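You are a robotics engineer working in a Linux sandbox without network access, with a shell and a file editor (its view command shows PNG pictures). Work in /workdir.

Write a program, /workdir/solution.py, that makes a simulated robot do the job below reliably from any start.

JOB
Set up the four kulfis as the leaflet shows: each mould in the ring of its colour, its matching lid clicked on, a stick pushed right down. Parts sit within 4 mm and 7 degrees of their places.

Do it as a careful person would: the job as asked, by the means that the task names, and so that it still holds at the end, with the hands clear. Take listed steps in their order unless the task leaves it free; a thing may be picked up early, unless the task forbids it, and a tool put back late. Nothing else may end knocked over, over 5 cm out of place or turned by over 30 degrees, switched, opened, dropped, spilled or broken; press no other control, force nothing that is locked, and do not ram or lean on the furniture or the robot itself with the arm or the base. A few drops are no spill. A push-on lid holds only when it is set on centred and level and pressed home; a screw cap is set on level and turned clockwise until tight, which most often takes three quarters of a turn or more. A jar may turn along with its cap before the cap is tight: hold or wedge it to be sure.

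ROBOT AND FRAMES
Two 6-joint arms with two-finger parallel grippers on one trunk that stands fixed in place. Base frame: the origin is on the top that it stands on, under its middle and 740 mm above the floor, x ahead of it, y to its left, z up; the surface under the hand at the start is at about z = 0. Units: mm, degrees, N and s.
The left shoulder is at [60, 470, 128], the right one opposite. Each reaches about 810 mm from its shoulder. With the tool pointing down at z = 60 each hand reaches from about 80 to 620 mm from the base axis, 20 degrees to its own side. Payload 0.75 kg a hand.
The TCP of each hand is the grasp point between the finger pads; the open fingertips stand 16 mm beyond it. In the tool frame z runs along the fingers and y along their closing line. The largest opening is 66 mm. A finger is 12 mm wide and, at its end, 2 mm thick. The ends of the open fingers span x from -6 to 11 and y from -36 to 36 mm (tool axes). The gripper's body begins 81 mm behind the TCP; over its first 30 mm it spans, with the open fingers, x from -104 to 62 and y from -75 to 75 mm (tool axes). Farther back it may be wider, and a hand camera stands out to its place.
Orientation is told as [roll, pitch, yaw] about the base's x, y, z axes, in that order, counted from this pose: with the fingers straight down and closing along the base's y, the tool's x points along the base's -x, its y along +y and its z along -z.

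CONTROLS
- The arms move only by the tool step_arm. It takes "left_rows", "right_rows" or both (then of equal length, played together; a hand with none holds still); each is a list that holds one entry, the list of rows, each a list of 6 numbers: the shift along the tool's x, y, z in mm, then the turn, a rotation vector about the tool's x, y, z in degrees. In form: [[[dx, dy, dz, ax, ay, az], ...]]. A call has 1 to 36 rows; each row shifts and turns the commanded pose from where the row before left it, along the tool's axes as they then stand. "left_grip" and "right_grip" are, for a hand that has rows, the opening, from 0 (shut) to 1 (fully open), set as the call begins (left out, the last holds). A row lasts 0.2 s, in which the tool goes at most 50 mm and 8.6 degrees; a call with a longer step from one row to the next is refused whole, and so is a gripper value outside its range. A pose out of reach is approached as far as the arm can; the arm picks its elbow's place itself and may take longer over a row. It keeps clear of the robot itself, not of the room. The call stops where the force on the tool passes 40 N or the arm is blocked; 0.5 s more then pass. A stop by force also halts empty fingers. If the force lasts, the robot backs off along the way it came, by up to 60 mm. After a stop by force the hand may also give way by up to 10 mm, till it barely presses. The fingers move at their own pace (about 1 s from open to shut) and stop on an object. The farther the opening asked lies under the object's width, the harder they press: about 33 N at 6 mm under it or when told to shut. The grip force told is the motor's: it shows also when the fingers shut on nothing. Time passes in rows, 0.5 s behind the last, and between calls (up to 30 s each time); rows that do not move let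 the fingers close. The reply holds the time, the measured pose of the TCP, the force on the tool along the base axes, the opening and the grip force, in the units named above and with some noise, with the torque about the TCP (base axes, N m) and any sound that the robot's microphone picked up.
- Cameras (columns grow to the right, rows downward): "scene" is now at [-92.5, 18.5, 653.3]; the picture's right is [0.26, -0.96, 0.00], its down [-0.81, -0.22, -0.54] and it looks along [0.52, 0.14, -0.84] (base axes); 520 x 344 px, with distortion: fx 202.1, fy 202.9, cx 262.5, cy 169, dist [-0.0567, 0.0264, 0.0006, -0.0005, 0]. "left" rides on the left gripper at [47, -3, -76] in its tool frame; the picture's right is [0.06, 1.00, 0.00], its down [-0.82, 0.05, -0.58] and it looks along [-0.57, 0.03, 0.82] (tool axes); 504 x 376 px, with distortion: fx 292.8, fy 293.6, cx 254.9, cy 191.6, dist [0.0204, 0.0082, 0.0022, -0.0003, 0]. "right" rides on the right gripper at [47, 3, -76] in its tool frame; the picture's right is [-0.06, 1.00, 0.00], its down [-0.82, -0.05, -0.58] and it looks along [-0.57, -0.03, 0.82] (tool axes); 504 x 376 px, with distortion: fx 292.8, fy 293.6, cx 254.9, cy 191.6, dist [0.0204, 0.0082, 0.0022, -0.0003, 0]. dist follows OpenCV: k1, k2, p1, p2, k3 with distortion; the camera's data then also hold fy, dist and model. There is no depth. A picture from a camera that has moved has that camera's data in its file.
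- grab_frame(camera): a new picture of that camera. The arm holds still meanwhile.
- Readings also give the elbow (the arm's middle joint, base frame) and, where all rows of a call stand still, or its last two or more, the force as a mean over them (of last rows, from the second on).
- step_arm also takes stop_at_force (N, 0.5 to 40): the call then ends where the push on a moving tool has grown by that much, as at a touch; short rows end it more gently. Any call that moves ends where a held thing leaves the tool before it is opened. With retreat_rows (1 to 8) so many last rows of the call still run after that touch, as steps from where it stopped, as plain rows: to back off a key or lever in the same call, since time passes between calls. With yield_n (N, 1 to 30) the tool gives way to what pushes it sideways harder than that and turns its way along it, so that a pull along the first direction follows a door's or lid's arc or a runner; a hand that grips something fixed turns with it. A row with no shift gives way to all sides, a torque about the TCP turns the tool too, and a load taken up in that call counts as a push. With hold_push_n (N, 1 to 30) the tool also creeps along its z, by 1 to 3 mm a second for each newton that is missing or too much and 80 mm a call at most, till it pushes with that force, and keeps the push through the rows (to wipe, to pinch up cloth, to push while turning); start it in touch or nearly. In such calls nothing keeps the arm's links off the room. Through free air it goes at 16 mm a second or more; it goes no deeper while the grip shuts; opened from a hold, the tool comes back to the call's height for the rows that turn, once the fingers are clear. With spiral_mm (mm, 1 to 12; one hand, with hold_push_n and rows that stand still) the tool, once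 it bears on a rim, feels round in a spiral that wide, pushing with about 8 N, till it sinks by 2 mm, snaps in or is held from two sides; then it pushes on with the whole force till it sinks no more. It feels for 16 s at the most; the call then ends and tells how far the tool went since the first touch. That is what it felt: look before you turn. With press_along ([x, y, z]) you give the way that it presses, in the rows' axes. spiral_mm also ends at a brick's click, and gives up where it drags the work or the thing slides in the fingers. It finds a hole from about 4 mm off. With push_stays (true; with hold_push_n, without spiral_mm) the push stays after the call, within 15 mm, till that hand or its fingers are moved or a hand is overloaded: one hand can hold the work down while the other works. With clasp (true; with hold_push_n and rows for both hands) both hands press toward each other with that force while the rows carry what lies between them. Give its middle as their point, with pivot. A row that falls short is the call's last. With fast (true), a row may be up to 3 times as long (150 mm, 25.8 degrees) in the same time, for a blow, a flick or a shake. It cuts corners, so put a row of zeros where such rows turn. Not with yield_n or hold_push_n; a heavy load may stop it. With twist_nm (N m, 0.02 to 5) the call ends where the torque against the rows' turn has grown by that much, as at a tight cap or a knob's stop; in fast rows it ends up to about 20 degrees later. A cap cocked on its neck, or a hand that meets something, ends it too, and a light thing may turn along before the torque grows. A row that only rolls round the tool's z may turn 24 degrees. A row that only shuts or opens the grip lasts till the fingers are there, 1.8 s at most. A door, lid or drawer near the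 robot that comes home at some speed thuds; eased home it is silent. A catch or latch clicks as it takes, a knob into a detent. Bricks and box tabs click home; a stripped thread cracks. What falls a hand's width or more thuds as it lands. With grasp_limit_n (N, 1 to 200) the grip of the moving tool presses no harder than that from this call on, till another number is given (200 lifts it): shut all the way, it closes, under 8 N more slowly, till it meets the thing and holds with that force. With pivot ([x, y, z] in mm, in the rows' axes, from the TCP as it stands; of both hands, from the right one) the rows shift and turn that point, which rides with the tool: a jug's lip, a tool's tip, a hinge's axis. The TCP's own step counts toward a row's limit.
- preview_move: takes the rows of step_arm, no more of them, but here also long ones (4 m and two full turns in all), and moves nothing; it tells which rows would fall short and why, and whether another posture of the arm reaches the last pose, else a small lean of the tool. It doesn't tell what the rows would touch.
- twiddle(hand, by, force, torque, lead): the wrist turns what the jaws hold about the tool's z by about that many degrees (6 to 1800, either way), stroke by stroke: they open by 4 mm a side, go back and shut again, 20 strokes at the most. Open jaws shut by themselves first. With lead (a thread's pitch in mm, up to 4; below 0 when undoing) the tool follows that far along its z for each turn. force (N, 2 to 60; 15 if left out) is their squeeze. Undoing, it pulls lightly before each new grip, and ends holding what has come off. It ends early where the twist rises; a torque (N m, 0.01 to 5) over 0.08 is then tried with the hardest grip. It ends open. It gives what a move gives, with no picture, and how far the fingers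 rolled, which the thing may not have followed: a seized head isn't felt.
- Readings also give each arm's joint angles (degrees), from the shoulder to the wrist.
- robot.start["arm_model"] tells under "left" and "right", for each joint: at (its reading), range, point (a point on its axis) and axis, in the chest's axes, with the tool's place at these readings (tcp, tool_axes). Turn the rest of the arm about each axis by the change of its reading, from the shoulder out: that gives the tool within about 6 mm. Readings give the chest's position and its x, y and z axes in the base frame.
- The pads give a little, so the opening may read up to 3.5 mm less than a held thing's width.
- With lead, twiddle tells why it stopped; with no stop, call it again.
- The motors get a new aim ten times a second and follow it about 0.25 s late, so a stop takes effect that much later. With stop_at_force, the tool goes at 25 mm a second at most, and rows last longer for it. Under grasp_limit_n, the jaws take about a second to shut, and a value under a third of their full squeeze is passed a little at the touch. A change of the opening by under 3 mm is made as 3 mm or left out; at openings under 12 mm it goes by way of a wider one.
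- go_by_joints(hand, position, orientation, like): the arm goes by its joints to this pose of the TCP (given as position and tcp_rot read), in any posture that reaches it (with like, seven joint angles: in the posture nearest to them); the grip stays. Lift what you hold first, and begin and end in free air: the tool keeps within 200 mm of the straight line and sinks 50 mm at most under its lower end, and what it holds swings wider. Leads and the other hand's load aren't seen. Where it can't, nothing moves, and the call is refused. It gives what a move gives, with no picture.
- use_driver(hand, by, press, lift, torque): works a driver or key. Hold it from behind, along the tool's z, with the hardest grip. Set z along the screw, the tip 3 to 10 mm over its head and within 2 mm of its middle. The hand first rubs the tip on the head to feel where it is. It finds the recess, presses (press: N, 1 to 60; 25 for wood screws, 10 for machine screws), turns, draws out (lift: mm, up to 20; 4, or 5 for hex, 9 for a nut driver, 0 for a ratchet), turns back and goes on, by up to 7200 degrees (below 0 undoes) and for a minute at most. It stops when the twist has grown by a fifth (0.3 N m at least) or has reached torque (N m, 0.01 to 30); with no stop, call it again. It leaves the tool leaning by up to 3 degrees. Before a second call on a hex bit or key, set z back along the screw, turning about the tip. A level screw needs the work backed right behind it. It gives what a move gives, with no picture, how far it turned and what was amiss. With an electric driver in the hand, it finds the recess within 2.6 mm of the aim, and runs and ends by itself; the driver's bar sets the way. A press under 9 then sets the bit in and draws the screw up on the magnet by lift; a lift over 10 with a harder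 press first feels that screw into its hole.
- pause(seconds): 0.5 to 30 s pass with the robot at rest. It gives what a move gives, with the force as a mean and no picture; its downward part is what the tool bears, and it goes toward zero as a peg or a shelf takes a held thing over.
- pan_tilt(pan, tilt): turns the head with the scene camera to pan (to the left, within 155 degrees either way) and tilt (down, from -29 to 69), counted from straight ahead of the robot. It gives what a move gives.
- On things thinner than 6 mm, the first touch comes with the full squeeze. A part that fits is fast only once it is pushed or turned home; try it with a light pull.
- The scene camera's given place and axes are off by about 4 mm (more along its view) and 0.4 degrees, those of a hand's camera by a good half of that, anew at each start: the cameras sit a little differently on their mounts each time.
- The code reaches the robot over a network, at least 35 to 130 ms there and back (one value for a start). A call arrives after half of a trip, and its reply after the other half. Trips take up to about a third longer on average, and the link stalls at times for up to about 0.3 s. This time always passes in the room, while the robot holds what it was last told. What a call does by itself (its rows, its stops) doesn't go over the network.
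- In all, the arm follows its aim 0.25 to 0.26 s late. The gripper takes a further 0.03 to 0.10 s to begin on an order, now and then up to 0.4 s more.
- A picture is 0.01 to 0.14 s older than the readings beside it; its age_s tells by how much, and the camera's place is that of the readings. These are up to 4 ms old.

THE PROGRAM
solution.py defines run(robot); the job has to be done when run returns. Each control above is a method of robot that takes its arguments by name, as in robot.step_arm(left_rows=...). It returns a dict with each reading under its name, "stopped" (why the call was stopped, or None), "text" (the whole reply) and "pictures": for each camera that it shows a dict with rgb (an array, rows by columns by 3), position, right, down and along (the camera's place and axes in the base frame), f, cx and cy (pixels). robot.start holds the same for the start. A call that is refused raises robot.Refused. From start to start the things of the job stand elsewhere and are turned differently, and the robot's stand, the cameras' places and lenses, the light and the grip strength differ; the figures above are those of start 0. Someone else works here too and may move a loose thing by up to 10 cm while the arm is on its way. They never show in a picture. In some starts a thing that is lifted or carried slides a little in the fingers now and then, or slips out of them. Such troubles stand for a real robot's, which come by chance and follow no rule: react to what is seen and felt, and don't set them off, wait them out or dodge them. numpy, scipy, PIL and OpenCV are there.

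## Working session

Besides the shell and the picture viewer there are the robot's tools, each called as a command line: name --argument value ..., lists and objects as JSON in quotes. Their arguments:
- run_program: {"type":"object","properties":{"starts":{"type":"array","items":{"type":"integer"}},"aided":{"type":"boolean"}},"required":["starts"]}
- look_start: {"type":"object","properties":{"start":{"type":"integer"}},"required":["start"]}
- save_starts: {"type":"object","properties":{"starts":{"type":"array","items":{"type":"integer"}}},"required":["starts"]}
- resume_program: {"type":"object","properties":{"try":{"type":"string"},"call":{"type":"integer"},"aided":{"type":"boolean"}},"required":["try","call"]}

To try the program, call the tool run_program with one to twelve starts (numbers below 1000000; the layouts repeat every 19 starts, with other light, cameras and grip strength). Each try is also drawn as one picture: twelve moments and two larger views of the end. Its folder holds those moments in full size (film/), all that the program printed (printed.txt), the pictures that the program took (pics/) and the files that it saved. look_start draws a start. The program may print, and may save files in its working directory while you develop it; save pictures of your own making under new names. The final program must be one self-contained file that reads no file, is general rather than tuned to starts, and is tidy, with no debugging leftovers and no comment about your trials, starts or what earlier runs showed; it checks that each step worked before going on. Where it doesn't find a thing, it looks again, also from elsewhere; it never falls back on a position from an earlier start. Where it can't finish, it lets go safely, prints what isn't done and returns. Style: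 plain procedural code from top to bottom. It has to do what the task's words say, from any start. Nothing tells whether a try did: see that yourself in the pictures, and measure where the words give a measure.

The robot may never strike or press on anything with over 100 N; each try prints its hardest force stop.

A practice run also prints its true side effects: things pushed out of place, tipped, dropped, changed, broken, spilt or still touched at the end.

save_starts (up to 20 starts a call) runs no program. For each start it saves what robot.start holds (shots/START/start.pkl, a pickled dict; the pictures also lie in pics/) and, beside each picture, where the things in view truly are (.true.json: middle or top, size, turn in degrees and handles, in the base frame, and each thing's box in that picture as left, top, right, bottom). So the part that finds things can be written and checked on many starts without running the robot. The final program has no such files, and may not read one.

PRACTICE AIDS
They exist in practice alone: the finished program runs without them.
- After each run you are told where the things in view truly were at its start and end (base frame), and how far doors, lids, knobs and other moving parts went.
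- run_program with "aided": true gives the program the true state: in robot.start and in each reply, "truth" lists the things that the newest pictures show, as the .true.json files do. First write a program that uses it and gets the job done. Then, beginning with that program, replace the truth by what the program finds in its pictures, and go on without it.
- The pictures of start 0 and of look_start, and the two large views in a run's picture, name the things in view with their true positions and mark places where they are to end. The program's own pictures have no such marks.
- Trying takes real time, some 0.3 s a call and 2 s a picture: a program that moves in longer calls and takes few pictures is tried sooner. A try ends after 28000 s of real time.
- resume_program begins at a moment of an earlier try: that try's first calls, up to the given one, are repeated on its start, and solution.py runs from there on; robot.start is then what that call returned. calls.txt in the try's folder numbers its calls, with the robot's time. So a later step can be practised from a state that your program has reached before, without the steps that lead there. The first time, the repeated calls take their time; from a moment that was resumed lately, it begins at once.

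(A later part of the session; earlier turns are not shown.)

```bash
cd /workdir; cat src/p4*.py src/p5*.py
```

```text
# ---------------------------------------------------------------- room to move

def block(near, far, spacing):
    """Points on a tapered box, given by its two ends as (z, least x, most x, least y, most y)."""
    near, far = np.array(near, float), np.array(far, float)
    points = []
    for z, x0, x1, y0, y1 in np.linspace(near, far, int(abs(far[0] - near[0]) / spacing) + 2):
        x, y = np.meshgrid(np.linspace(x0, x1, int((x1 - x0) / spacing) + 2),
                           np.linspace(y0, y1, int((y1 - y0) / spacing) + 2))
        keep = np.isin(x, (x0, x1)) | np.isin(y, (y0, y1)) | (z in (near[0], far[0]))
        points.append(np.c_[x[keep], y[keep], np.full(keep.sum(), z)])
    return np.vstack(points)


FINGER = [block((0, -6, 6, 0, 2), (-60, -16, 17, 0, 26), 8.0), block((-60, -18, 20, 1, 28), (-97, -24, 28, 2, 42), 14.0)]
BODY = np.vstack([block((-85, 30, 60, -22, 22), (-125, 30, 60, -22, 22), 15.0),
                  block((-105, -108, -35, -26, 26), (-170, -112, -35, -26, 26), 20.0),
                  block((-97, -32, 30, -78, 78), (-135, -32, 30, -78, 78), 18.0),
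                  block((-135, -42, 42, -42, 42), (-250, -42, 42, -42, 42), 28.0)])


def finger_pieces(gap):
    return [(piece + [0, gap / 2, 0]) * [1, side, 1] for piece in FINGER for side in (-1, 1)]


def part_points(kind):
    return np.vstack([spokes(12) * np.interp(z, (z0, z1), (r0, r1)) + UP * z for z0, z1, r0, r1 in SOLIDS[kind]
                      for z in np.linspace(z0, z1, int((z1 - z0) / 12) + 2)])


def hand_points(gap, held=None):
    """The hand, and what it holds, as points in the hand's frame."""
    pieces = finger_pieces(gap) + [BODY]
    if held:
        pieces.append(held["foot"] + part_points(held["kind"]) @ held["axes"].T)
    return np.vstack(pieces)


def arm_points(hand, q, points):
    """The given hand points and the forearm's underside and flanks in the base frame, for any array of joint poses."""
    tcp, tool, joints, axes = chain(hand, q + arms[hand]["zero"])
    placed = tcp[..., None, :] + (points + arms[hand]["tip"]) @ np.swapaxes(tool, -1, -2)
    along = joints[..., 2:3, :] + (joints[..., 3:4, :] - joints[..., 2:3, :]) * np.linspace(0, 1, 7)[:, None]
    flank = axes[..., 2:3, :] * 40
    return np.concatenate([placed, along - UP * 45, along + flank, along - flank], -2)


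def arm_cloud(hand):
    """The arm as points, where it is and where it is about to go."""
    arm = arms[hand]
    return arm_points(hand, np.array([arm["q"], *arm["planned"]]), hand_points(arm["gap"], arm["held"])).reshape(-1, 3)


def distance_to(thing, points):
    """How far points lie outside a thing; a little less than the truth near its corners."""
    p = (points - thing["foot"]) @ thing["axes"]
    z = p[..., 2]
    if thing["kind"] == "stand":
        return np.maximum((np.abs(p[..., :2]) - STAND_HALF).max(-1), z - STAND_TOP)
    radius = np.hypot(p[..., 0], p[..., 1])
    return np.min([np.maximum(radius - np.interp(z, (z0, z1), (r0, r1)), np.maximum(z0 - z, z - z1))
                   for z0, z1, r0, r1 in SOLIDS[thing["kind"]]], 0) - thing.get("slack", 0.0)


def obstacles(without=()):
    fixed = [dict(kind="pole", foot=np.array([20.0, 0.0, 0.0]), axes=np.eye(3))]
    fixed += [dict(kind="base", foot=shoulder(hand) * [1, 1, 0], axes=np.eye(3)) for hand in HANDS]
    known = [part for name, part in world["parts"].items() if name not in without]
    return fixed + known + world["sockets"] + ([world["stand"]] if world["stand"] and "stand" not in without else [])


def clearance(hand, q, points, without=(), floor=BOARD_TOP, whole_arm=True):
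    """For each joint pose, the least room (up to 60 mm) between the arm and the table, the leaflet, the known things
    and the other arm."""
    cloud = arm_points(hand, q, points).astype(np.float32)[..., :None if whole_arm else len(points), :]
    room = np.minimum(cloud[..., 2] - floor, (LEAFLET_FOOT + LEAFLET_LEAN * cloud[..., 2] - cloud[..., 0]) / 1.2)
    low, high = cloud.reshape(-1, 3).min(0) - 60, cloud.reshape(-1, 3).max(0) + 60
    for thing in obstacles(without):
        near = np.ones(room.shape, bool) if thing["kind"] in ("pole", "base") else cloud[..., 2] < 190
        if (np.abs(thing["foot"] - (low + high) / 2) < (high - low) / 2 + 160)[:2].all():
            room[near] = np.minimum(room[near], distance_to(thing, cloud[near]))
    theirs = arm_cloud(OTHER[hand])
    near = ((cloud > theirs.min(0) - 85) & (cloud < theirs.max(0) + 85)).all(-1)
    if near.any():
        room[near] = np.minimum(room[near], cKDTree(theirs).query(cloud[near], distance_upper_bound=85)[0] - 25)
    return np.minimum(room.min(-1), 60.0)


def strain(q):
    """A cost for awkward joint poses: near a limit, near full stretch or much twisted."""
    return (np.maximum(14 - joint_margin(q), 0) / 7) ** 2 + (q[..., 3] / 70) ** 2 + (q[..., 5] / 130) ** 2


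def lifted(hand, q, points, height):
    """The joint pose swung up about the shoulder till the hand and its load are this high."""
    poses = q - np.outer(np.arange(0, 50, 1.5), [0, 1, 0, 0, 0, 0])
    poses = poses[:max((poses[:, 1] > JOINT_LOW[1]).sum(), 1)]
    high = arm_points(hand, poses, points)[..., 2].min(-1) >= height
    return poses[high.argmax() if high.any() else -1]


def travel(hand, goal, rest=1):
    """Go to a joint pose through free air: up, across over everything that could stand there, and down."""
    arm = arms[hand]
    if np.isnan(goal).any():
        return False
    start, points = arm["q"], hand_points(arm["gap"], arm["held"])
    needed = min(18.0, clearance(hand, np.array([start, goal]), points).min() - 3)
    short = length(arm_points(hand, start, points) - arm_points(hand, goal, points))[:200].max() < 70
    for height in (0,) * int(short) + (105,) * bool(world["sockets"]) + (140, 180, 230, 290):
        over = [lifted(hand, q, points, height) for q in (start, goal)]
        legs = [np.linspace(a, b, int(np.abs(b - a).max() / 2) + 2) for a, b in zip([start, *over], [*over, goal])]
        lowest = arm_points(hand, legs[1], points)[..., 2].min()
        if clearance(hand, np.vstack(legs), points).min() >= needed and lowest > min(height - 12, 100):
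            path = [q for q, before in zip([*over, goal], [start, *over]) if np.abs(q - before).max() > 0.01]
            return not path or follow(hand, path, 36.0 if arm["held"] else 46.0, rest)
    return False


def park(hand):
    goal = joints_for(hand, np.array([270.0, -470.0 * MIRROR[hand], 330.0]), TOOL_DOWN)
    return np.abs(goal - arms[hand]["q"]).max() < 4 or travel(hand, goal, rest=0)


def view_poses(hand, target, distances, slants, row=110.0, rolls=(0,), turns=range(-180, 180, 20)):
    """Reachable joint poses from which the hand's camera sees the target in this picture row, slanted from straight
    down by one of slants; and the direction of sight from each."""
    arm = arms[hand]
    grid = [g.ravel() for g in np.meshgrid(distances, slants, rolls, turns)]
    heading = np.degrees(np.arctan2(*(target - shoulder(hand))[1::-1]))
    ray = arm["mount"][1] @ unit([0.0, (row - arm["lens"]["cy"]) / arm["lens"]["fy"], 1.0])
    ahead = np.degrees(np.arctan2(-ray[0], ray[2]))
    tool = (about(2, heading + grid[3]) @ about(1, -grid[1]) @ about(2, grid[2]) @ about(1, ahead) @ TOOL_DOWN)
    sight = tool @ ray
    tcp = target - sight * grid[0][:, None] - tool @ arm["mount"][0]
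    q = solve_joints(hand, tcp, tool) - arm["zero"]
    reachable = joint_margin(q) > 2
    return q[reachable], sight[reachable]
# ---------------------------------------------------------------- calibration

def solve_calibration(views):
    """From pictures of the stand: its pose, and each arm's joint zeros and camera mount."""
    given = world["stand"]

    def apply(x):
        for hand, part in zip(HANDS, x[3:].reshape(2, 12)):
            place, axes = arms[hand]["given mount"]
            arms[hand].update(zero=part[:6], mount=(place + part[6:9], turn(part[9:]) @ axes))
        return dict(given, foot=given["foot"] + [x[0], x[1], 0], axes=about(2, x[2]) @ given["axes"])

    def misfit(x):
        stand = apply(x)
        errors = [x[:3] / 20, x[3:] / np.tile([1, 1, 1, 3, 3, 3, 2.5, 2.5, 2.5, 0.3, 0.3, 0.3], 2)]
        for hand, q, middle, axes, scale in views:
            eye, camera = camera_pose(hand, q)
            errors.append(scale @ np.r_[eye + camera @ middle - middle_of(stand),
                                        turn_vector(camera @ axes @ stand["axes"].T)])
        return np.concatenate(errors)

    solution = least_squares(misfit, world["calibration"] * (np.arange(27) > 2), loss="soft_l1", x_scale="jac", ftol=1e-4)
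    world.update(stand=apply(solution.x), calibration=solution.x)


def stand_view(picture):
    """The stand as one picture shows it, relative to the camera; None if it is not plainly there."""
    found = search_stand(picture)
    if found["score"] < 0.3:
        return None
    found = fit(found, [picture], [15, 15, 15, 4, 4, 4], (12, 9, 6, 4, 2, 2))
    if found["support"] < 0.7 or found["seen"] < 170:
        return None
    noise = found["covariance"] + np.diag([0.4, 0.4, 0.4, 0.1, 0.1, 0.1]) ** 2
    return (picture["camera"], picture["q"], (middle_of(found) - picture["eye"]) @ picture["axes"],
            picture["axes"].T @ found["axes"], np.linalg.inv(np.linalg.cholesky(noise)))


def find_fingertips(hand, pictures):
    """Where the fingertips are in the tool's frame, from the brightest that each pixel has been."""
    arm = arms[hand]
    rgb = np.max([picture["rgb"] for picture in pictures], 0)
    picture = dict(pictures[-1], rgb=rgb, open=np.ones(rgb.shape[:2], np.float32), eye=arm["mount"][0], axes=arm["mount"][1])
    guess = dict(kind="fingers", foot=TIP_IN_TOOL + arm["mount"][0] - arm["given mount"][0], axes=np.eye(3))
    found = fit(guess, [picture], [2, 2, 2, 0.1, 0.1, 0.1], (14, 10, 6, 3, 2))
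    arm["tip"] = found["foot"] if found["support"] > 0.6 else guess["foot"]


def calibrate():
    """Look at the stand from unlike postures with each hand. True if both arms got enough good views."""
    views, pictures = [], {hand: [] for hand in HANDS}
    for hand in HANDS:
        stand = world["stand"]
        q = np.vstack([view_poses(hand, middle_of(stand) + stand["axes"][:, 0] * along, (210, 280), (10, 30, 50), 120,
                                  range(-90, 91, 30), range(-80, 81, 20))[0] for along in (-40, 40)])
        q = q[(strain(q) < 2.5)]
        q = q[clearance(hand, q, hand_points(FULL_GAP)[::3], floor=100.0) > 25]
        weighted = q * [2.0, 1.0, 1.0, 1.0, 1.0, 0.6]
        order = [np.argmin(length(weighted - weighted.mean(0)))]
        while len(order) < min(14, len(q)):
            order.append(np.min([length(weighted - weighted[i]) for i in order], 0).argmax())
        while order and len(pictures[hand]) < 7:
            nearest = min(order[:7 - len(pictures[hand])], key=lambda i: np.abs(q[i] - arms[hand]["q"]).max())
            order.remove(nearest)
            if travel(hand, q[nearest], rest=2):
                picture = take_picture(hand)
                view = stand_view(picture)
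                if view:
                    views.append(view)
                    pictures[hand].append(picture)
        park(hand)
        if len(pictures[hand]) < 4:
            return False
    solve_calibration(views)
    for hand in HANDS:
        find_fingertips(hand, pictures[hand])
    return True
```

```bash
cd /workdir; cat src/p6*.py src/p7*.py
```

```text
# ---------------------------------------------------------------- finding and following things

def in_base(hand):
    """What the hand holds, in the base frame."""
    tip, tool = hand_pose(hand)
    held = arms[hand]["held"]
    return dict(held, foot=tip + tool @ held["foot"], axes=tool @ held["axes"])


def others_than(name):
    things = [*world["parts"].values(), world["stand"], *(in_base(hand) for hand in HANDS if arms[hand]["held"])]
    return [thing for thing in things if thing and thing["name"] != name]


def tilt_of(thing):
    return angle(thing["axes"][:, 2], UP)


def look_at(hand, target, distance, slant, ignoring=(), unlike=(), row=110.0):
    """A picture of a place from about this far and this slanted from straight down, past all things but those to
    ignore, and not along the sights in unlike. None if the hand can't get to see it."""
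    arm = arms[hand]
    q, sight = view_poses(hand, target, distance * np.array([1.0, 1.15, 1.35, 1.6]), slant + np.array([-12, 0, 12]), row,
                          (-30, 0, 30), range(-120, 121, 15))
    if not len(q):
        return None
    eyes = camera_pose(hand, q)[0]
    cost = strain(q) + np.abs(angle(sight, -UP) - slant) / 25 + 3 * (length(eyes - target) / distance - 1)
    cost += length(q - arm["q"]) / 100
    cost += sum(8 * np.maximum(1 - angle(sight[:, :2], other[:2]) / 60, 0) for other in unlike)
    if ignoring:
        others = [thing for thing in others_than(None) if thing["name"] not in ignoring]
        cost += sum(2 * hidden(np.tile(target + shift, (len(q), 1)), eyes, others) for shift in (0, *spokes(4) * 14))
    rays = target - sight[:, None] * np.arange(35.0, distance - 30, 15.0)[:, None]
    cost += np.maximum(28 - cKDTree(arm_cloud(OTHER[hand])).query(rays)[0].min(1), 0) / 2
    points, floor = hand_points(FULL_GAP)[::3], BOARD_TOP if world["sockets"] else 115.0
    for batch in np.array_split(q[np.argsort(cost)], len(q) // 40 + 1):
        for pose in batch[clearance(hand, batch, points, floor=floor) > 20][:4]:
            if travel(hand, pose, 2):
                if arm["gap"] < FULL_GAP - 3:
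                    grip(hand, FULL_GAP)
                picture = take_picture(hand)
                return dict(picture, sight=unit(target - picture["eye"]))
    return None


def refit(thing, pictures, shift):
    """A known thing fitted to new pictures, in which it may seem shifted by about so much."""
    tips = thing["kind"] == "lid" and thing["name"] not in world["done"] or tilt_of(thing) > 45
    spread = [shift, shift, shift * 0.5] + [shift if tips else 1.0] * 3
    if thing["kind"] == "stand":
        spread[3:] = 0.3, 0.3, shift / 2
    reach = np.clip(shift * 1.6 * pictures[-1]["f"] / length(middle_of(thing) - pictures[-1]["eye"]), 4, 16)
    starts = [[*np.geomspace(reach, 2, 5).round(), 2]] + [[4, 3, 2, 2]] * int(reach > 6)
    return max((fit(thing, pictures, spread, reaches, others_than(thing["name"])) for reaches in starts), key=proof)


def proof(thing):
    return thing["support"] * min(thing["seen"] / EDGES[thing["kind"]], 1.0) ** 0.3


def plain(thing, share=1.0):
    """Whether a fit is a sure sighting; a thing that is where it was expected needs only a share of the proof."""
    kind = thing["kind"]
    return thing["support"] >= SUPPORT[kind] * (0.7 + 0.3 * share) and thing["seen"] >= EDGES[kind] * share


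def notice(picture, name, lying=True):
    """Search the picture for a loose part, away from all other known things, and enter it if it is plainly there."""
    kind, others = name[0], others_than(name)
    area = picture["open"].copy()
    for other in others:
        if other["kind"] == "stand":
            for colour in COLOURS:
                ring = ring_offset(colour) + spokes(12) * 32 + UP * STAND_TOP
                blank(area, picture, other["foot"] + ring @ other["axes"].T)
        else:
            blank(area, picture, other["foot"] + part_points(other["kind"]) @ other["axes"].T)
    found = []
    for guess in search(dict(picture, open=area), kind, "wood" if kind == "stick" else name[1], 3, lying):
        racked = kind == "stick" and tilt_of(guess) < 45
        part = refit({**guess, "name": name, "hidden below": RAIL_TOP + 4 if racked else -50}, [picture], 7.0)
        if plain(part) and all(distance_to(other, middle_of(part)) > 0 for other in others):
            found.append((part["support"] + 0.3 * guess["score"] + 0.2 * racked, part))
    if found:
        world["parts"][name] = max(found, key=lambda entry: entry[0])[1]
    return bool(found)


def sweep(names, around=None):
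    """Look over the table, first near around, till the named parts are all found."""
    spots = TABLE_SPOTS if around is None else [around[:2], *sorted(TABLE_SPOTS, key=lambda s: length(s - around[:2]))]
    for slant in (40, 22):
        for spot in spots:
            missing = [name for name in names if name not in world["parts"]]
            if not missing:
                return True
            hand = "left" if spot[1] > 40 else "right"
            park(OTHER[hand])
            picture = look_at(hand, np.r_[spot, 40.0], 320, slant, row=125.0)
            for name in missing if picture else ():
                notice(picture, name, name[0] != "stick" or around is not None or slant < 40)
    return all(name in world["parts"] for name in names)


def keep_track(picture, shift=7.0):
    """Bring the loose parts that the picture should show up to date. Returns the names of those that it does show."""
    shown = set()
    for name, part in list(world["parts"].items()):
        if name not in world["seated"] and length(middle_of(part) - picture["eye"]) < 330:
            fitted = refit(part, [picture], shift)
            if plain(fitted, 0.5):
                shown.add(name)
                if plain(fitted):
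                    world["parts"][name] = fitted
            elif fitted["seen"] >= EDGES[name[0]] and notice(picture, name, name[0] != "stick"):
                shown.add(name)
    return shown


def locate(hand, name):
    """Look closely at a loose part. Where it isn't seen from two sides, it is searched for anew."""
    part, sights = world["parts"][name], []
    for _ in range(2):
        picture = look_at(hand, middle_of(part), 200, 45, [name], sights)
        if picture:
            if name in keep_track(picture) or notice(picture, name):
                return True
            sights.append(picture["sight"])
    del world["parts"][name]
    sweep([name], middle_of(part))
    return False


def check_stand(hand, colour):
    """Look at the stand about one ring, and let all that is in it follow if it has been moved."""
    old, sights = world["stand"], []
    for distance, slant in ((210, 40), (300, 40), (330, 25), (280, 50)):
        ring = middle_of(old) + old["axes"] @ ring_offset(colour) * 0.6
        picture = look_at(hand, ring, distance, slant, unlike=sights, row=85.0)
        if not picture:
            continue
        sights.append(picture["sight"])
        new = refit(old, [picture], 4.0)
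        if not plain(new, 0.5):
            guess = search_stand(picture)
            new = refit(guess, [picture], 8.0) if guess["score"] > 0.25 else new
        if plain(new, 0.5):
            move_stand(new)
            return True
    return False


def move_stand(new):
    old = world["stand"]
    axes = about(2, np.degrees(np.arctan2(*new["axes"][1::-1, 0])))
    world["stand"] = dict(old, foot=(middle_of(new) - UP * STAND_TOP) * [1, 1, 0], axes=axes)
    for name in world["seated"]:
        part = world["parts"][name]
        foot = world["stand"]["foot"] + axes @ old["axes"].T @ (part["foot"] - old["foot"])
        world["parts"][name] = dict(part, foot=foot)


def seat(name, colour):
    """Where a part belongs."""
    stand = world["stand"]
    return dict(name=name, kind=name[0], tint="wood" if name[0] == "stick" else colour, axes=np.eye(3),
                foot=stand["foot"] + stand["axes"] @ ring_offset(colour) + UP * HOME[name[0]])


def under(kind, colour):
    """The thing that takes a part of this kind."""
    return world["stand"] if kind == "mould" else world["parts"]["mould" if kind == "lid" else "lid", colour]


def anchored(picture, anchor):
    """The picture with its camera shifted so that the anchor is seen just where it is believed to be."""
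    seen = refit(anchor, [picture], 5.0)
    say('  anchor', anchor['name'], middle_of(seen) - middle_of(anchor), seen['support'], seen['seen'], 'sight', unit(middle_of(anchor) - picture['eye']), round(length(middle_of(anchor) - picture['eye'])))
    return dict(picture, eye=picture["eye"] + middle_of(anchor) - middle_of(seen)) if plain(seen, 0.4) else None


def inspect(hand, name, colour):
    """Look whether a part is in its seat, and enter it as it is found there. Returns how far it stands above home;
    None if it is not there."""
    goal, sights = seat(name, colour), []
    anchor = under(name[0], colour)
    for attempt in range(3):
        aim = goal["foot"] * [1, 1, 0] + UP * (MOUTH[name[0]] + 10)
        picture = look_at(hand, aim, 200, 58, [name, anchor["name"], "stand"], sights, 100.0)
        if not picture:
            hand = OTHER[hand]
            park(OTHER[hand])
            continue
        sights.append(picture["sight"])
        view = anchored(picture, anchor)
        if view is None:
            continue
        guesses = [dict(goal, foot=goal["foot"] + UP * rise) for rise in ((0, 20, 40, 60) if name[0] == "stick" else (0,))]
        part = max((refit(guess, [view], 3.0) for guess in guesses), key=proof)
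        off = middle_of(part) - middle_of(goal)
        say('  inspect', name, off, 'tilt %.1f' % tilt_of(part), part['support'], part['seen'])
        if plain(part, 0.3) and length(off[:2]) < 4 and tilt_of(part) < 6:
            world["parts"][name], world["seated"][name] = dict(goal, foot=goal["foot"] + UP * max(off[2], 0)), colour
            stand = refit(world["stand"], [picture], 3.0)
            if plain(stand, 0.6):
                move_stand(stand)
            return off[2]
        if plain(part, 0.6) and attempt:
            world["parts"][name] = part
            break
    return None
# ---------------------------------------------------------------- planning grasps

def hold_of(part, tilt):
    """A part in the frame of a hand whose fingers come down on it, tilted from its axis by so much."""
    lowest, depth = GRASP[part["kind"]][:2]
    axes = (about(1, -tilt) @ TOOL_DOWN).T
    height = lowest + 6 * abs(np.sin(np.radians(tilt))) + depth * np.cos(np.radians(tilt))
    return dict(name=part["name"], kind=part["kind"], tint=part["tint"], foot=-UP * depth - axes[:, 2] * height, axes=axes)


def hand_at(hold, thing, azimuth):
    """The hand's pose when the part that it holds is where the thing is."""
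    tool = thing["axes"] @ about(2, azimuth) @ hold["axes"].T
    return thing["foot"] - tool @ hold["foot"], tool


def best_azimuth(hand, hold, thing, taking, limit=25.0):
    """From which side the hand best takes a part that is where the thing is, or puts it there: cost and azimuth.
    The empty hand comes or goes along its fingers, the part from above."""
    width, opening, lift = GRASP[hold["kind"]][2:]
    azimuths = np.arange(-180.0, 180.0, 7.5)
    tip, tool = hand_at(hold, thing, azimuths)
    shifts = 0, -tool[..., 2] * STAND_OFF, UP * (40.0 if taking else lift)
    q = np.stack([joints_for(hand, tip + shift, tool) for shift in shifts], 1)
    smooth = np.nan_to_num(np.abs(q - q[:, :1]).max((1, 2)), nan=99.0) < 45
    above = (tip[:, 2] + (tool[:, 2] @ BODY.T).min(1)) > BOARD_TOP + 6
    costs = np.where(smooth & above & (joint_margin(q).min(1) > 2), strain(np.nan_to_num(q)).max(1), np.inf)
    pieces = finger_pieces(opening if taking else width + 10)
    fingers, rest = np.vstack(pieces[:2]), np.vstack([BODY, *pieces[2:]])
    body = thing["foot"] + part_points(thing["kind"]) @ thing["axes"].T
    own = [name for name, part in world["parts"].items()
           if name == hold["name"] or length(part["foot"] - thing["foot"] * [1, 1, 0] - UP * part["foot"][2]) < 8]
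    best = (limit, None)
    for i in np.argsort(costs):
        if costs[i] >= best[0]:
            break
        tight = clearance(hand, q[i, :2], fingers, own, min(body[:, 2].min(), BOARD_TOP) - 6, whole_arm=False).min()
        wide = clearance(hand, q[i], rest, own).min() if tight > 2.5 else 0.0
        cost = costs[i] + (max(12 - tight, 0) / 4) ** 2 + (max(24 - wide, 0) / 8) ** 2
        if wide > 6 and cost < best[0]:
            best = (cost, azimuths[i])
    return best if best[1] is not None else (np.inf, None)


def tilt_costs(hand, part, thing, taking, wanted=0.0):
    """What it costs to take or put the part at the thing's place, for each tilt whose wanted cost is finite."""
    return np.array([best_azimuth(hand, hold_of(part, tilt), thing, taking)[0] if np.isfinite(cost) else np.inf
                     for tilt, cost in zip(TILTS, np.broadcast_to(wanted, TILTS.shape))])


def bare_spots(part):
    """Places where the table is bare and has room around it, best first."""
    picture = world["overview"]
    x, y = np.meshgrid(np.arange(150.0, 420.0, 20.0), np.arange(-360.0, 560.0, 20.0))
    spots = np.c_[x.ravel(), y.ravel(), np.zeros(x.size)]
    patch = spots[:, None] + np.vstack([spokes(12) * r for r in (20, 40, 55)])
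    light = sample(cv2.GaussianBlur(picture["rgb"], (0, 0), 0.8), project(picture, patch)).min((1, 2))
    room = np.min([distance_to(thing, spots + UP * 25) for thing in obstacles([part["name"]])], 0)
    cost = np.maximum(130 - room, 0) + length(spots - (part["foot"] + world["stand"]["foot"]) / 2) / 6
    cost[(light < 0.6 * np.percentile(light, 90)) | (room < 60)] = np.inf
    found = [dict(kind="ring", foot=spots[i], axes=np.eye(3), score=-cost[i]) for i in np.flatnonzero(cost < np.inf)]
    return [spot["foot"] for spot in best_apart(found, 4, 110)]


def stopovers(part):
    """Poses in which the part could be left on the bare table."""
    rests = [(0.0, np.eye(3))] if part["kind"] != "stick" else []
    if part["kind"] != "lid":
        slope, height = (83.5, 15.5) if part["kind"] == "mould" else (90.0, 3.0)
        rests += [(height, about(2, yaw) @ about(1, slope)) for yaw in range(0, 360, 45)]
    return [dict(part, foot=spot + UP * height - axes[:, 2] * [1, 1, 0] * HEIGHT[part["kind"]] / 2, axes=axes)
            for spot in bare_spots(part) for height, axes in rests]


def plan_route(part, goal, may_relay):
    """The hand and tilt with which to take a part, and where to bring it: to its goal if one grasp can do that well,
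    else to a bare spot from which it can be taken on. None if there is no way."""
    put = {hand: tilt_costs(hand, part, goal, False) + (TILTS / 50) ** 2 for hand in HANDS}
    take = {hand: tilt_costs(hand, part, part, True) for hand in HANDS}
    routes = [((take[hand] + put[hand]).min(), hand, TILTS[(take[hand] + put[hand]).argmin()], goal) for hand in HANDS]
    if min(route[0] for route in routes) > 2 * RELAY_COST and not may_relay:
        return None
    for stop in stopovers(part) if min(route[0] for route in routes) > 1.5 * RELAY_COST else ():
        first = {hand: take[hand] + tilt_costs(hand, part, stop, False, take[hand]) for hand in HANDS}
        hand = min(HANDS, key=lambda h: first[h].min())
        if first[hand].min() + RELAY_COST < min(route[0] for route in routes):
            onward = min((put[h] + tilt_costs(h, part, stop, True, put[h])).min() for h in HANDS)
            routes.append((first[hand].min() + onward + RELAY_COST, hand, TILTS[first[hand].argmin()], stop))
    best = min(routes, key=lambda route: route[0])
    say('route', part['name'], part['foot'], 'tilt %.0f' % tilt_of(part), '%.1f' % best[0], best[1], best[2], 'direct' if best[3] is goal else (best[3]['foot'], tilt_of(best[3])))
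    return best[1:] if best[0] < np.inf else None
```

```bash
cd /workdir; cat src/p8*.py src/p9*.py
```

```text
# ---------------------------------------------------------------- handling parts

def with_axis(held, axis):
    """The hold with the part's axis set, and its own y axis along the fingers' closing line."""
    x = unit(np.cross([0.0, 1.0, 0.0], axis))
    return dict(held, axes=np.stack([x, np.cross(axis, x), axis], -1))


def holding(hand):
    """Whether the fingers still have their part; if not, it is noted as lost about here."""
    arm = arms[hand]
    if arm["held"] and not -4.5 < arm["gap"] - GRASP[arm["held"]["kind"]][2] < 4.0:
        say('LOST', arm['held']['name'], arm['gap'])
        world["lost"][arm["held"]["name"]] = middle_of(in_base(hand))
        arm["held"] = None
    return arm["held"] is not None


def back_off(hand):
    tip, tool = hand_pose(hand)
    return slide(hand, tip - tool[:, 2] * STAND_OFF, tool, 16.0) or slide(hand, tip + UP * STAND_OFF, tool, 16.0)


def approach(hand, name, tilt):
    """Bring the open fingers round a part in stages, looking at it from each. True if they got there."""
    part, pictures = world["parts"][name], []
    hold = hold_of(part, tilt)
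    azimuth = best_azimuth(hand, hold, part, True)[1]
    if azimuth is None:
        return False
    grip(hand, GRASP[name[0]][3])
    for back, shift in ((STAND_OFF, 5.0), (18.0, 3.0)):
        tip, tool = hand_at(hold, part, azimuth)
        tip = tip - tool[:, 2] * back
        if not (slide(hand, tip, tool) if pictures else travel(hand, joints_for(hand, tip, tool))):
            break
        learn_bias(hand)
        pictures.append(take_picture(hand))
        seen = refit(part, pictures[-1:], shift)
        say('  pick look', back, seen['foot'] - part['foot'], 'tilt %.1f' % tilt_of(seen), '%.2f' % seen['support'], seen['seen'])
        if not plain(seen, 0.3):
            break
        part = world["parts"][name] = refit(seen, pictures, 2.0)
    else:
        tip, tool = hand_at(hold, part, azimuth)
        if slide(hand, tip, tool, 6.0) and settle(hand, tip, tool, 1.5, tries=3) < 4:
            return True
    if pictures:
        back_off(hand)
    return False


def take(hand, name, tilt):
    """Shut the fingers on the part that stands between them. True if they have it."""
    arm, part = arms[hand], world["parts"][name]
    hold = hold_of(part, tilt)
    if not -4.5 < grip(hand, 0.0) - GRASP[name[0]][2] < 3.0:
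        say('MISSED', arm['gap'])
        grip(hand, GRASP[name[0]][3])
        back_off(hand)
        return False
    tip, tool = hand_pose(hand)
    axis, height = unit(tool.T @ part["axes"][:, 2] * [1, 0, 1]), -hold["foot"] @ hold["axes"][:, 2]
    gripped = tool.T @ (part["foot"] + part["axes"][:, 2] * height - tip) * [1, 0, 1]
    arm["held"] = with_axis(dict(hold, foot=gripped - axis * height), axis)
    say('  gripped', arm['gap'], arm['held']['foot'] - hold['foot'])
    del world["parts"][name]
    world["seated"].pop(name, None)
    return True


def raise_part(hand):
    """Lift the held part straight up, clear of what it stands in. True if the hand still has it."""
    part, (tip, tool) = in_base(hand), hand_pose(hand)
    in_stand = distance_to(world["stand"], part["foot"] * [1, 1, 0] + UP * 20) < 0
    slide(hand, tip + UP * max(40.0, (MOUTH[part["kind"]] + 20 - part["foot"][2]) * in_stand), tool, 8.0)
    return holding(hand)


def release(hand):
    """Open the fingers a little and note where the part is left."""
    part = in_base(hand)
    grip(hand, GRASP[part["kind"]][2] + 8)
    arms[hand]["held"] = None
    world["parts"][part["name"]] = part


def pose_over(hand, goal, azimuth, height):
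    """The hand's pose with its part's foot at this height over the goal."""
    return hand_at(arms[hand]["held"], dict(goal, foot=np.r_[goal["foot"][:2], height]), azimuth)


def put_down(hand, stop):
    """Lower the held part onto the table in this pose till it touches, and leave it."""
    azimuth, floor = best_azimuth(hand, arms[hand]["held"], stop, False)[1], stop["foot"][2]
    if azimuth is None or not travel(hand, joints_for(hand, *pose_over(hand, stop, azimuth, floor + 45))):
        return False
    for height in (14, 7, 3, 0, -3, -6):
        if not slide(hand, *pose_over(hand, stop, azimuth, floor + height), 6.0) or arms[hand]["force"][2] > 4:
            break
    if holding(hand):
        release(hand)
    back_off(hand)
    return True


def watch(hand, colour, views):
    """The other hand looks at the held part and at what is to take it, from a new side. The hold is then corrected
    so that the part lies against it as the views show. False if one of the two isn't seen."""
    arm, part = arms[hand], in_base(hand)
    anchor = under(part["kind"], colour)
    aim = (seat(part["name"], colour)["foot"] * [1, 1, 0] + UP * MOUTH[part["kind"]] + part["foot"]) / 2
    for _ in range(3):
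        picture = look_at(OTHER[hand], aim, 180, 66, [anchor["name"], part["name"], "stand"],
                          [view["sight"] for view in views], 100.0)
        if not picture or not holding(hand):
            return False
        view = anchored(picture, anchor)
        views.append(dict(sight=picture["sight"]))
        if view is None:
            continue
        tip, tool = hand_pose(hand)
        view = dict(view, eye=(view["eye"] - tip) @ tool, axes=tool.T @ view["axes"])
        found = find_in_hand(arm["held"], view)
        say('  held', found['foot'] - arm['held']['foot'], turn_vector(found['axes'] @ arm['held']['axes'].T)[:2], '%.2f' % found['support'], found['seen'])
        if plain(found, 0.4):
            views[-1] = view
            both = fit(found, [view for view in views if "eye" in view][-2:], [3, 3, 3, 1.5, 3, 1.5], (6, 4, 2, 2))
            say('  joint', both['foot'] - arm['held']['foot'], turn_vector(both['axes'] @ arm['held']['axes'].T)[:2], '%.2f' % both['support'])
            agree = both["support"] > 0.85 * found["support"]
            held = both if agree else found
            arm["held"] = with_axis(held, held["axes"][:, 2])
            if agree:
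                return True
    return False


def find_in_hand(held, view):
    """The held part fitted to a view in the hand's frame: near where it is believed, else slid or swung in the grip."""
    spread = [5, 4, 5, 1.5, 5, 1.5]
    best = max((fit(held, [view], spread, reaches) for reaches in ((5, 3, 2, 2), (14, 10, 6, 4, 2, 2))), key=proof)
    for swing in (-10, 10, -20, 20, -32, 32) if best["support"] < SUPPORT[held["kind"]] + 0.05 else ():
        swung = dict(held, foot=about(1, swing) @ held["foot"], axes=about(1, swing) @ held["axes"])
        best = max(best, fit(swung, [view], spread, (16, 10, 6, 4, 2, 2)), key=proof)
    return best


def line_up(hand, colour):
    """Bring the held part just over its seat and true it up there by the other hand's camera. Returns the azimuth."""
    arm, kind = arms[hand], arms[hand]["held"]["kind"]
    goal, mouth, views = seat(arm["held"]["name"], colour), MOUTH[kind], []
    azimuth = best_azimuth(hand, arm["held"], goal, False)[1]
    if azimuth is None or not travel(hand, joints_for(hand, *pose_over(hand, goal, azimuth, mouth + 36))):
        return None
    arm["planned"] = [joints_for(hand, *pose_over(hand, goal, azimuth, z)) for z in np.linspace(HOME[kind], mouth, 4)]
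    lined = (holding(hand) and watch(hand, colour, views) and slide(hand, *pose_over(hand, goal, azimuth, mouth + 14))
             and holding(hand) and watch(hand, colour, views))
    arm["planned"] = []
    return azimuth if lined else None


def lower(hand, colour, azimuth):
    """Let the held part down into its seat. False if it bears on something before it is in."""
    arm, kind = arms[hand], arms[hand]["held"]["kind"]
    goal = seat(arm["held"]["name"], colour)
    if in_base(hand)["foot"][2] > MOUTH[kind]:
        tip, tool = pose_over(hand, goal, azimuth, MOUTH[kind] + 6)
        slide(hand, tip, tool, 6.0)
        learn_bias(hand)
        if not holding(hand) or settle(hand, tip, tool, 0.9, arm["held"]["foot"], 5) > 5:
            return False
    for height in DESCENT[kind]:
        if holding(hand) and height < in_base(hand)["foot"][2]:
            slide(hand, *pose_over(hand, goal, azimuth, height), 5.0)
            if holding(hand): say('   down', height, in_base(hand)['foot'] - goal['foot'] * [1, 1, 0], 'F', arm['force'])
            if arm["force"][2] > 6:
                break
    return holding(hand) and in_base(hand)["foot"][2] < MOUTH[kind] - {"mould": 32, "lid": 2.5, "stick": 12}[kind]


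def bear_down(hand, tip, tool, most, travel_limit):
    """From this pose, press straight down harder and harder: till a snap is heard, the force is most, or the hand
    has sunk by travel_limit. Then ease off. True if a snap was heard."""
    arm = arms[hand]
    q = joints_for(hand, tip, tool)
    _, _, joints, axes = chain(hand, q + arm["zero"])
    give = -np.cross(axes, tip - joints)[:, 2] / 1000 / STIFFNESS
    for force in np.arange(6.0, most + 12, 3.5):
        command = q + sag(hand, q) + arm["bias"] + give * force
        went = send(hand, [*np.linspace(arm["command"], command, 4)[1:], command])
        say('   press', force, hand_pose(hand)[0] - tip, 'F', arm['force'], world['heard'])
        if not went or "snap" in world["heard"] or arm["force"][2] > most or hand_pose(hand)[0][2] < tip[2] - travel_limit:
            break
    send(hand, np.linspace(arm["command"], arm["q"] + sag(hand, arm["q"]) + arm["bias"], 7)[1:])
    return "snap" in world["heard"]


def drive_home(hand, kind):
    """With the part in its seat: push a stick to the bottom, press a lid on beside its hub. Then let go.
    False if the lid did not click."""
    tip, tool = hand_pose(hand)
    if kind == "stick":
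        bear_down(hand, tip, tool, 10.0, 14.0)
    if holding(hand):
        release(hand)
    clicked = kind != "lid" or "snap" in world["heard"] or bear_down(hand, tip - UP * 1.5, tool, 33.0, 9.0)
    back_off(hand)
    return clicked


def insert(hand, colour):
    """Bring the held part into its seat, in a few goes if need be. True once it is in."""
    for _ in range(3):
        azimuth = line_up(hand, colour)
        world["heard"] = ""
        if azimuth is not None and lower(hand, colour, azimuth):
            return True
        say('NOT IN', azimuth)
        if not holding(hand) or (in_base(hand)["foot"][2] < MOUTH[arms[hand]["held"]["kind"]] + 25 and not raise_part(hand)):
            return False
        check_stand(OTHER[hand], colour)
        park(OTHER[hand])
    return False


def let_go(hand):
    """Leave what the hand holds on the bare table, or failing that as low as it gets."""
    if not holding(hand):
        return
    part = in_base(hand)
    standing = [dict(part, foot=spot, axes=np.eye(3)) for spot in bare_spots(part)]
    if not any(holding(hand) and put_down(hand, stop) for stop in stopovers(part) + standing) and holding(hand):
        release(hand)
        back_off(hand)
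# ---------------------------------------------------------------- the job

def find_stand():
    """With the arms out of the way, find the stand by the head camera, or else by a hand's."""
    robot = world["robot"]
    for pan, tilt in ((8, 55), (25, 50), (-12, 50), (8, 42)):
        take_readings(robot.pan_tilt(pan=pan, tilt=tilt))
        picture = take_picture("scene")
        world.setdefault("overview", picture)
        stand = search_stand(picture)
        if stand["score"] > 0.4:
            return stand
    for spot in TABLE_SPOTS:
        hand = nearest_hand(np.r_[spot, 0.0])
        picture = look_at(hand, np.r_[spot, 40.0], 340, 30)
        stand = search_stand(picture) if picture else dict(score=0.0)
        park(hand)
        if stand["score"] > 0.5:
            return stand
    return None


def nearest_hand(place):
    return min(HANDS, key=lambda hand: length(place - shoulder(hand)))


def prepare():
    """Find the stand, true up the arms on it, and find the parts. False if there is no working without more."""
    for _ in range(2):
        for hand in HANDS:
            park(hand)
        world["stand"] = find_stand()
        if world["stand"] and calibrate():
            sweep([(kind, colour) for kind in ("lid", "mould") for colour in COLOURS] + STICKS)
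            world["sockets"] = [dict(kind="socket", foot=part["foot"] * [1, 1, 0], axes=np.eye(3))
                                for part in world["parts"].values() if part["kind"] == "stick"]
            return True
    return False


def part_for(kind, colour):
    """The name of the part for this kulfi; of the sticks, the one that is in it, else a lost one, else the nearest."""
    if kind != "stick":
        return kind, colour
    ring, parts = seat(STICKS[0], colour)["foot"], world["parts"]
    usable = [name for name in STICKS if world["seated"].get(name, colour) == colour]
    return min(usable, key=lambda name: (name not in world["seated"], name in parts and length(parts[name]["foot"] - ring)))


def finish_seated(name):
    """A part that is in its seat but not home: come down on it with the handier hand and drive it home."""
    part = world["parts"][name]
    for hand in HANDS:
        park(hand)
    costs = {hand: tilt_costs(hand, part, part, True) + (TILTS / 25) ** 2 for hand in HANDS}
    hand = min(HANDS, key=lambda h: costs[h].min())
    colour, tilt = world["seated"][name], TILTS[costs[hand].argmin()]
    world["heard"] = ""
    if not approach(hand, name, tilt):
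        return hand, False
    if name[0] == "lid":
        grip(hand, GRASP["lid"][2] + 8)
    elif take(hand, name, tilt):
        held, tool = arms[hand]["held"], hand_pose(hand)[1]
        lower(hand, colour, np.degrees(np.arctan2(*(tool @ held["axes"])[1::-1, 0])))
    else:
        return hand, False
    return hand, drive_home(hand, name[0])


def fetch(name, colour, may_relay):
    """Take a loose part and bring it into its seat, or to a stop on the way. Returns the hand, and True if it is home."""
    hand = nearest_hand(world["parts"][name]["foot"])
    for _ in range(4):
        park(OTHER[hand])
        if name not in world["parts"]:
            break
        if not locate(hand, name):
            continue
        goal = seat(name, colour)
        route = plan_route(world["parts"][name], goal, may_relay)
        if route is None:
            break
        if route[0] != hand:
            hand = route[0]
            continue
        if not (approach(hand, name, route[1]) and take(hand, name, route[1])):
            continue
        if raise_part(hand):
            if route[2] is goal and insert(hand, colour):
                return hand, drive_home(hand, name[0])
            if route[2] is not goal and holding(hand) and put_down(hand, route[2]):
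                continue
        let_go(hand)
        break
    return hand, False


def deliver(name, colour, may_relay):
    """One go at getting a part home. True if it is seen there."""
    say('=====', name, colour)
    if name not in world["parts"] and not sweep([name], world["lost"].get(name, world["stand"]["foot"])):
        return False
    hand, driven = finish_seated(name) if name in world["seated"] else fetch(name, colour, may_relay)
    ring = seat(name, colour)["foot"][:2]
    last = middle_of(world["parts"][name]) if name in world["parts"] else world["lost"].get(name, np.r_[ring, 0.0])
    if length(last[:2] - ring) > 30:
        return False
    world["parts"].pop(name, None)
    world["seated"].pop(name, None)
    world["lost"][name] = last
    rise = inspect(OTHER[hand], name, colour)
    if rise is not None and (driven if name[0] == "lid" else rise < 3):
        world["done"].add(name)
    return name in world["done"]


def fill(kind):
    """Give every kulfi its part of this kind, awkward ones first. True if all four are home."""
    def awkwardness(colour):
        part = world["parts"].get(part_for(kind, colour))
        far = length(seat((kind, colour), colour)["foot"] - shoulder(nearest_hand(part["foot"]))) if part else 0.0
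        return far + 1000 * (part is not None and tilt_of(part) > 45)

    queue, tried = sorted(COLOURS, key=awkwardness, reverse=True), set()
    for _ in range(14):
        colour = queue.pop(0)
        if not deliver(part_for(kind, colour), colour, colour in tried or not queue):
            queue.append(colour)
        tried.add(colour)
        if not queue:
            return True
    return False


def run(robot):
    wake(robot)
    try:
        if prepare():
            all(fill(kind) for kind in ("mould", "lid", "stick"))
        for hand in HANDS:
            let_go(hand)
            park(hand)
    except robot.Refused as refusal:
        print("A call was refused:", refusal)
    home = {(name[0], world["seated"][name]) for name in world["done"]}
    missing = [f"{colour} {kind}" for kind in HOME for colour in COLOURS if (kind, colour) not in home]
    print("Not done: " + ", ".join(missing) if missing else "All four kulfis are set up.")
```

```bash
cd /workdir; cat dev/devlog.py dev/t_full.py dev/off.py dev/build.sh dev/sub.py dev/reach.py dev/fake.py; wc runs/012_start*/log.txt; ls runs/012_start7
```

```text
import pickle, time, builtins
LOGFILE = open('log.txt', 'w') if __name__ != 'lib' else None
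def note(*a): builtins.print(*a, file=LOGFILE, flush=True)
np.set_printoptions(precision=2, suppress=True, linewidth=190)
LOG = []
SNAPS = []
def spy(robot):
    class Spy:
        Refused = robot.Refused
        start = robot.start
        def __getattr__(self, name):
            f = getattr(robot, name)
            def call(**kw):
                r = f(**kw)
                extra = {k: v for k, v in r.items() if k not in robot.start and 'allow' not in k and 'mean force' not in k and k not in ('taken', 'stops so far', 'truth')}
                if r.get('stopped') or extra: note('   !! #%d' % len(LOG), name, r.get('stopped'), extra)
                if 'truth' in r: world['truth'] = r['truth']
                LOG.append(dict(call=name, kw=kw, r={k: v for k, v in r.items() if k != 'text'}, parts=dict(world['parts']), stand=world['stand'], world={k: (v.copy() if k in ('home', 'white') else v) for k, v in world.items() if k not in ('robot', 'reply', 'parts', 'stand', 'truth', 'overview')},
                                arms={h: {k: (v.copy() if hasattr(v, 'copy') else v) for k, v in arms[h].items()} for h in arms}))
                return r
            return call
    LOG.append(dict(call='start', r=robot.start))
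    return Spy()
def dump():
    LOG[0]['overview'] = world.get('overview')
    pickle.dump(LOG, open('log.pkl', 'wb'))
def say(*a):
    note('#%d t%.0f' % (len(LOG) - 1, world['reply']['time']), *a)
def thing(name):
    return [t for t in world['robot'].start['truth'] if t['name'] == name][0]
NAMES = dict(mango='yellow', pistachio='green', rose='pink', chocolate='brown')
def true_parts(truth):
    out = {}; n = 0
    for t in truth:
        w = t['name'].split()
        if w[-1] not in ('mould', 'lid', 'stick'): continue
        kind = w[-1]; tint = NAMES.get(w[0], w[0]) if kind != 'stick' else 'wood'
        axes = about(2, t['yaw']) @ about(1, t['tilt'])
        name = (kind, tint) if kind != 'stick' else (kind, n); n += kind == 'stick'
        out[name] = dict(kind=kind, tint=tint, axes=axes, foot=np.array(t['centre']) - axes[:, 2] * HEIGHT[kind] / 2, t=t)
    return out

def restore(robot, run, call):
    """state just before call + 1 of an earlier try"""
    L = pickle.load(open(f'/workdir/runs/{run}/log.pkl', 'rb')); e = L[call + 1]
    world.clear(); world.update(e['world'], robot=spy(robot), parts=dict(e['parts']), stand=e['stand'], overview=L[0]['overview'], reply=L[call]['r'])
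    for h in HANDS: arms[h] = e['arms'][h]
    LOG[:] = [dict(x, r={k: v for k, v in x['r'].items() if k != 'pictures'}) if i else x for i, x in enumerate(L[:call + 1])]
_run = run
def run(robot):
    try: _run(spy(robot))
    finally: dump()
import sys; sys.path.insert(0,'/workdir/dev')
from lib import *; import lib
from mont import mont
import glob
class Rb: pass
def load(run):
    L=pickle.load(open(glob.glob(f'/workdir/runs/{run}*/log.pkl')[0] if '/' not in run else run,'rb')); r=Rb(); r.start=L[0]['r']; wake(r); return L
def pic(L,i,cal=None):
    """picture of call i, with the calibration of call cal (default: as it was)"""
    e=L[i]; c=e['kw']['camera']
    for h in HANDS:
        arms[h].update(e['arms'][h])
        if cal is not None: arms[h].update({k:L[cal]['arms'][h][k] for k in ('zero','mount','tip')})
    world['parts']=dict(e['parts']); world['stand']=e['stand']
    if not world['white'].get(c):
        world['white'][c]=[white_of(x['r']['pictures'][c]['rgb'].astype(np.float32)) for x in L[1:] if x['call']=='grab_frame' and x['kw']['camera']==c][:8]
    p=develop(c,e['r']['pictures'][c]); p['truth']=true_parts(e['r'].get('truth',[])); p['i']=i; return p
def frames(L,cam=None): return [i for i,e in enumerate(L) if e['call']=='grab_frame' and cam in (None,e['kw']['camera'])]
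def draw(p,things,scale=2,crop=None,dots=True):
    im=cv2.resize(np.clip((p['rgb']/255)**0.8*255,0,255).astype(np.uint8)[...,::-1],None,fx=scale,fy=scale,interpolation=cv2.INTER_CUBIC)
    for t in things if dots else ():
        for tint,e in edges_of(t,p):
            for u,k in zip(project(p,e[:,:3]),e[:,9]):
                if abs(u).max()<2000: cv2.circle(im,tuple(np.round((u+0.5)*scale-0.5).astype(int)),1 if scale>1.4 else 0,(0,0,255) if k else (255,80,0),-1)
    if crop:
        u=(project(p,things[0]['foot']+things[0]['axes'][:,2]*HEIGHT[things[0]['kind']]/2)*scale).astype(int); h=int(crop*scale)
        u=np.clip(u,0,[im.shape[1],im.shape[0]])
        im=cv2.copyMakeBorder(im,h,h,h,h,0)[u[1]:u[1]+2*h,u[0]:u[0]+2*h]
    im=im[::-1,::-1].copy(); cv2.putText(im,str(p.get('i','')),(3,14),0,0.5,(0,255,255),1); return im
def tilt(t): return angle(t['axes'][:,2],UP)
#!/bin/bash
# no argument: final program (say() lines stripped); else with dev log and the given test files
cd /workdir
if [ -n "$1" ]; then cat src/p*.py dev/devlog.py "$@" > solution.py; else python3 dev/final.py; fi
cat src/p*.py dev/devlog.py > dev/lib.py
python3 -m py_compile solution.py; python3 -m pyflakes solution.py 2>/dev/null | head
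def sub(f,a,b):
    f='/workdir/src/'+[x for x in __import__('os').listdir('/workdir/src') if x.startswith(f)][0]
    s=open(f).read(); assert s.count(a)==1,(f,s.count(a),a); open(f,'w').write(s.replace(a,b,1))
def func(f,name,text):
    """replace a whole top-level function"""
    import re
    f='/workdir/src/'+[x for x in __import__('os').listdir('/workdir/src') if x.startswith(f)][0]
    s=open(f).read(); m=re.search(r'^def %s\(.*?(?=^def |^# -----|^[A-Z_]+ = |\Z)'%name,s,re.S|re.M); assert m,name
    t=text.strip('\n'); open(f,'w').write(s[:m.start()]+(t+'\n\n\n' if t else '')+s[m.end():])
from off import *
import json,time
def layout(n):
    r=Rb(); r.start=pickle.load(open(f'/workdir/shots/{n}/start.pkl','rb')); wake(r)
    T={}
    for f in glob.glob(f'/workdir/shots/{n}/pics/*.true.json'):
        for t in json.load(open(f))['things']: T[t['name']+str(np.round(t['centre'][1]/8) if 'bamboo' in t['name'] else '')]=t
    s=T['kulfi stand']; world['stand']=dict(name='stand',kind='stand',foot=np.r_[s['centre'][:2],0],axes=about(2,s['yaw']))
    P=true_parts(T.values())
    for k,p in P.items():
        p['name']=k
        if k[0]=='stick': world['sockets'].append(dict(kind='socket',foot=p['foot']*[1,1,0],axes=np.eye(3)))
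    world['parts']=P; world['overview']=develop('scene',r.start['pictures']['scene'])
    for h in HANDS: arms[h]['q']=joints_for(h,np.array([270.0,-470.0*MIRROR[h],330.0]),TOOL_DOWN)
    return P
if __name__=='__main__':
  for n in map(int,sys.argv[1:]):
    P=layout(n)
    for k,p in list(P.items()):
        if k[0]=='mould' and tilt(p)>45:
            out=[]; t=time.time()
            for yaw in range(0,360,60):
                ax=about(2,yaw)@about(1,83.5); P[k]=dict(p,axes=ax,foot=np.array(p['t']['centre'])-ax[:,2]*40); g=seat(k,k[1])
                r=plan_route(P[k],g); out.append('%s%.0f/%.0f%s'%(r[1][0],r[2],r[0],'' if r[3] is g else 'U' if tilt(r[3])<45 else 'Y') if r else '--')
            P[k]=p; print(n,k[1],*out,'%.0fs'%(time.time()-t),flush=True)
"""kinematic stand-in for dry runs: no physics, start pictures only"""
import sys,pickle,json,numpy as np,importlib.util
spec=importlib.util.spec_from_file_location('sol','/workdir/solution.py'); S=importlib.util.module_from_spec(spec); spec.loader.exec_module(S)
class Fake:
    class Refused(Exception): pass
    def __init__(s,n):
        s.start=pickle.load(open(f'/workdir/shots/{n}/start.pkl','rb')); s.start['truth']=json.load(open(f'/workdir/shots/{n}/pics/000_scene.true.json'))['things']
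        s.r={k:v for k,v in s.start.items() if k!='pictures'}; s.cmd={h:(np.array(s.r[h+'_position'])+[0,0,9],S.TOOL_DOWN) for h in S.HANDS}
    def step_arm(s,**kw):
        for h in S.HANDS:
            if h+'_rows' in kw:
                p,R=s.cmd[h]
                for r in kw[h+'_rows'][0]:
                    assert np.linalg.norm(r[:3])<=50 and np.linalg.norm(r[3:])<=8.6,r
                    p=p+R@r[:3]; R=R@S.turn(r[3:]); s.r['time']+=0.2
                s.cmd[h]=p,R; q=S.solve_joints(h,p,R); q=q-S.sag(h,q); p,R=S.chain(h,q)[:2]
                s.r[h+'_position']=p; s.r[h+'_tcp_rot']=S.Rotation.from_matrix(R@S.TOOL_DOWN).as_euler('xyz',degrees=True); s.r[h+'_joint angles']=np.insert(q,2,0)
                if h+'_grip' in kw: s.r[h+'_finger_gap']=66*kw[h+'_grip']
        s.r['time']+=0.6; return dict(s.r)
    def pan_tilt(s,**kw): return dict(s.r)
    def pause(s,**kw): return dict(s.r)
    def grab_frame(s,camera): return dict(pictures={camera:s.start['pictures'][camera]},truth=s.start['truth'])
if __name__=='__main__':
    import os; os.chdir('/tmp'); S.run(Fake(int(sys.argv[1])))
   610   8658  47414 runs/012_start0/log.txt
    78    882   5187 runs/012_start16/log.txt
   221   2566  14962 runs/012_start7/log.txt
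   710  10666  58502 runs/012_start8/log.txt
  1619  22772 126065 total
calls.txt
film
film.png
log.pkl
log.txt
pics
printed.txt
solution.py
```

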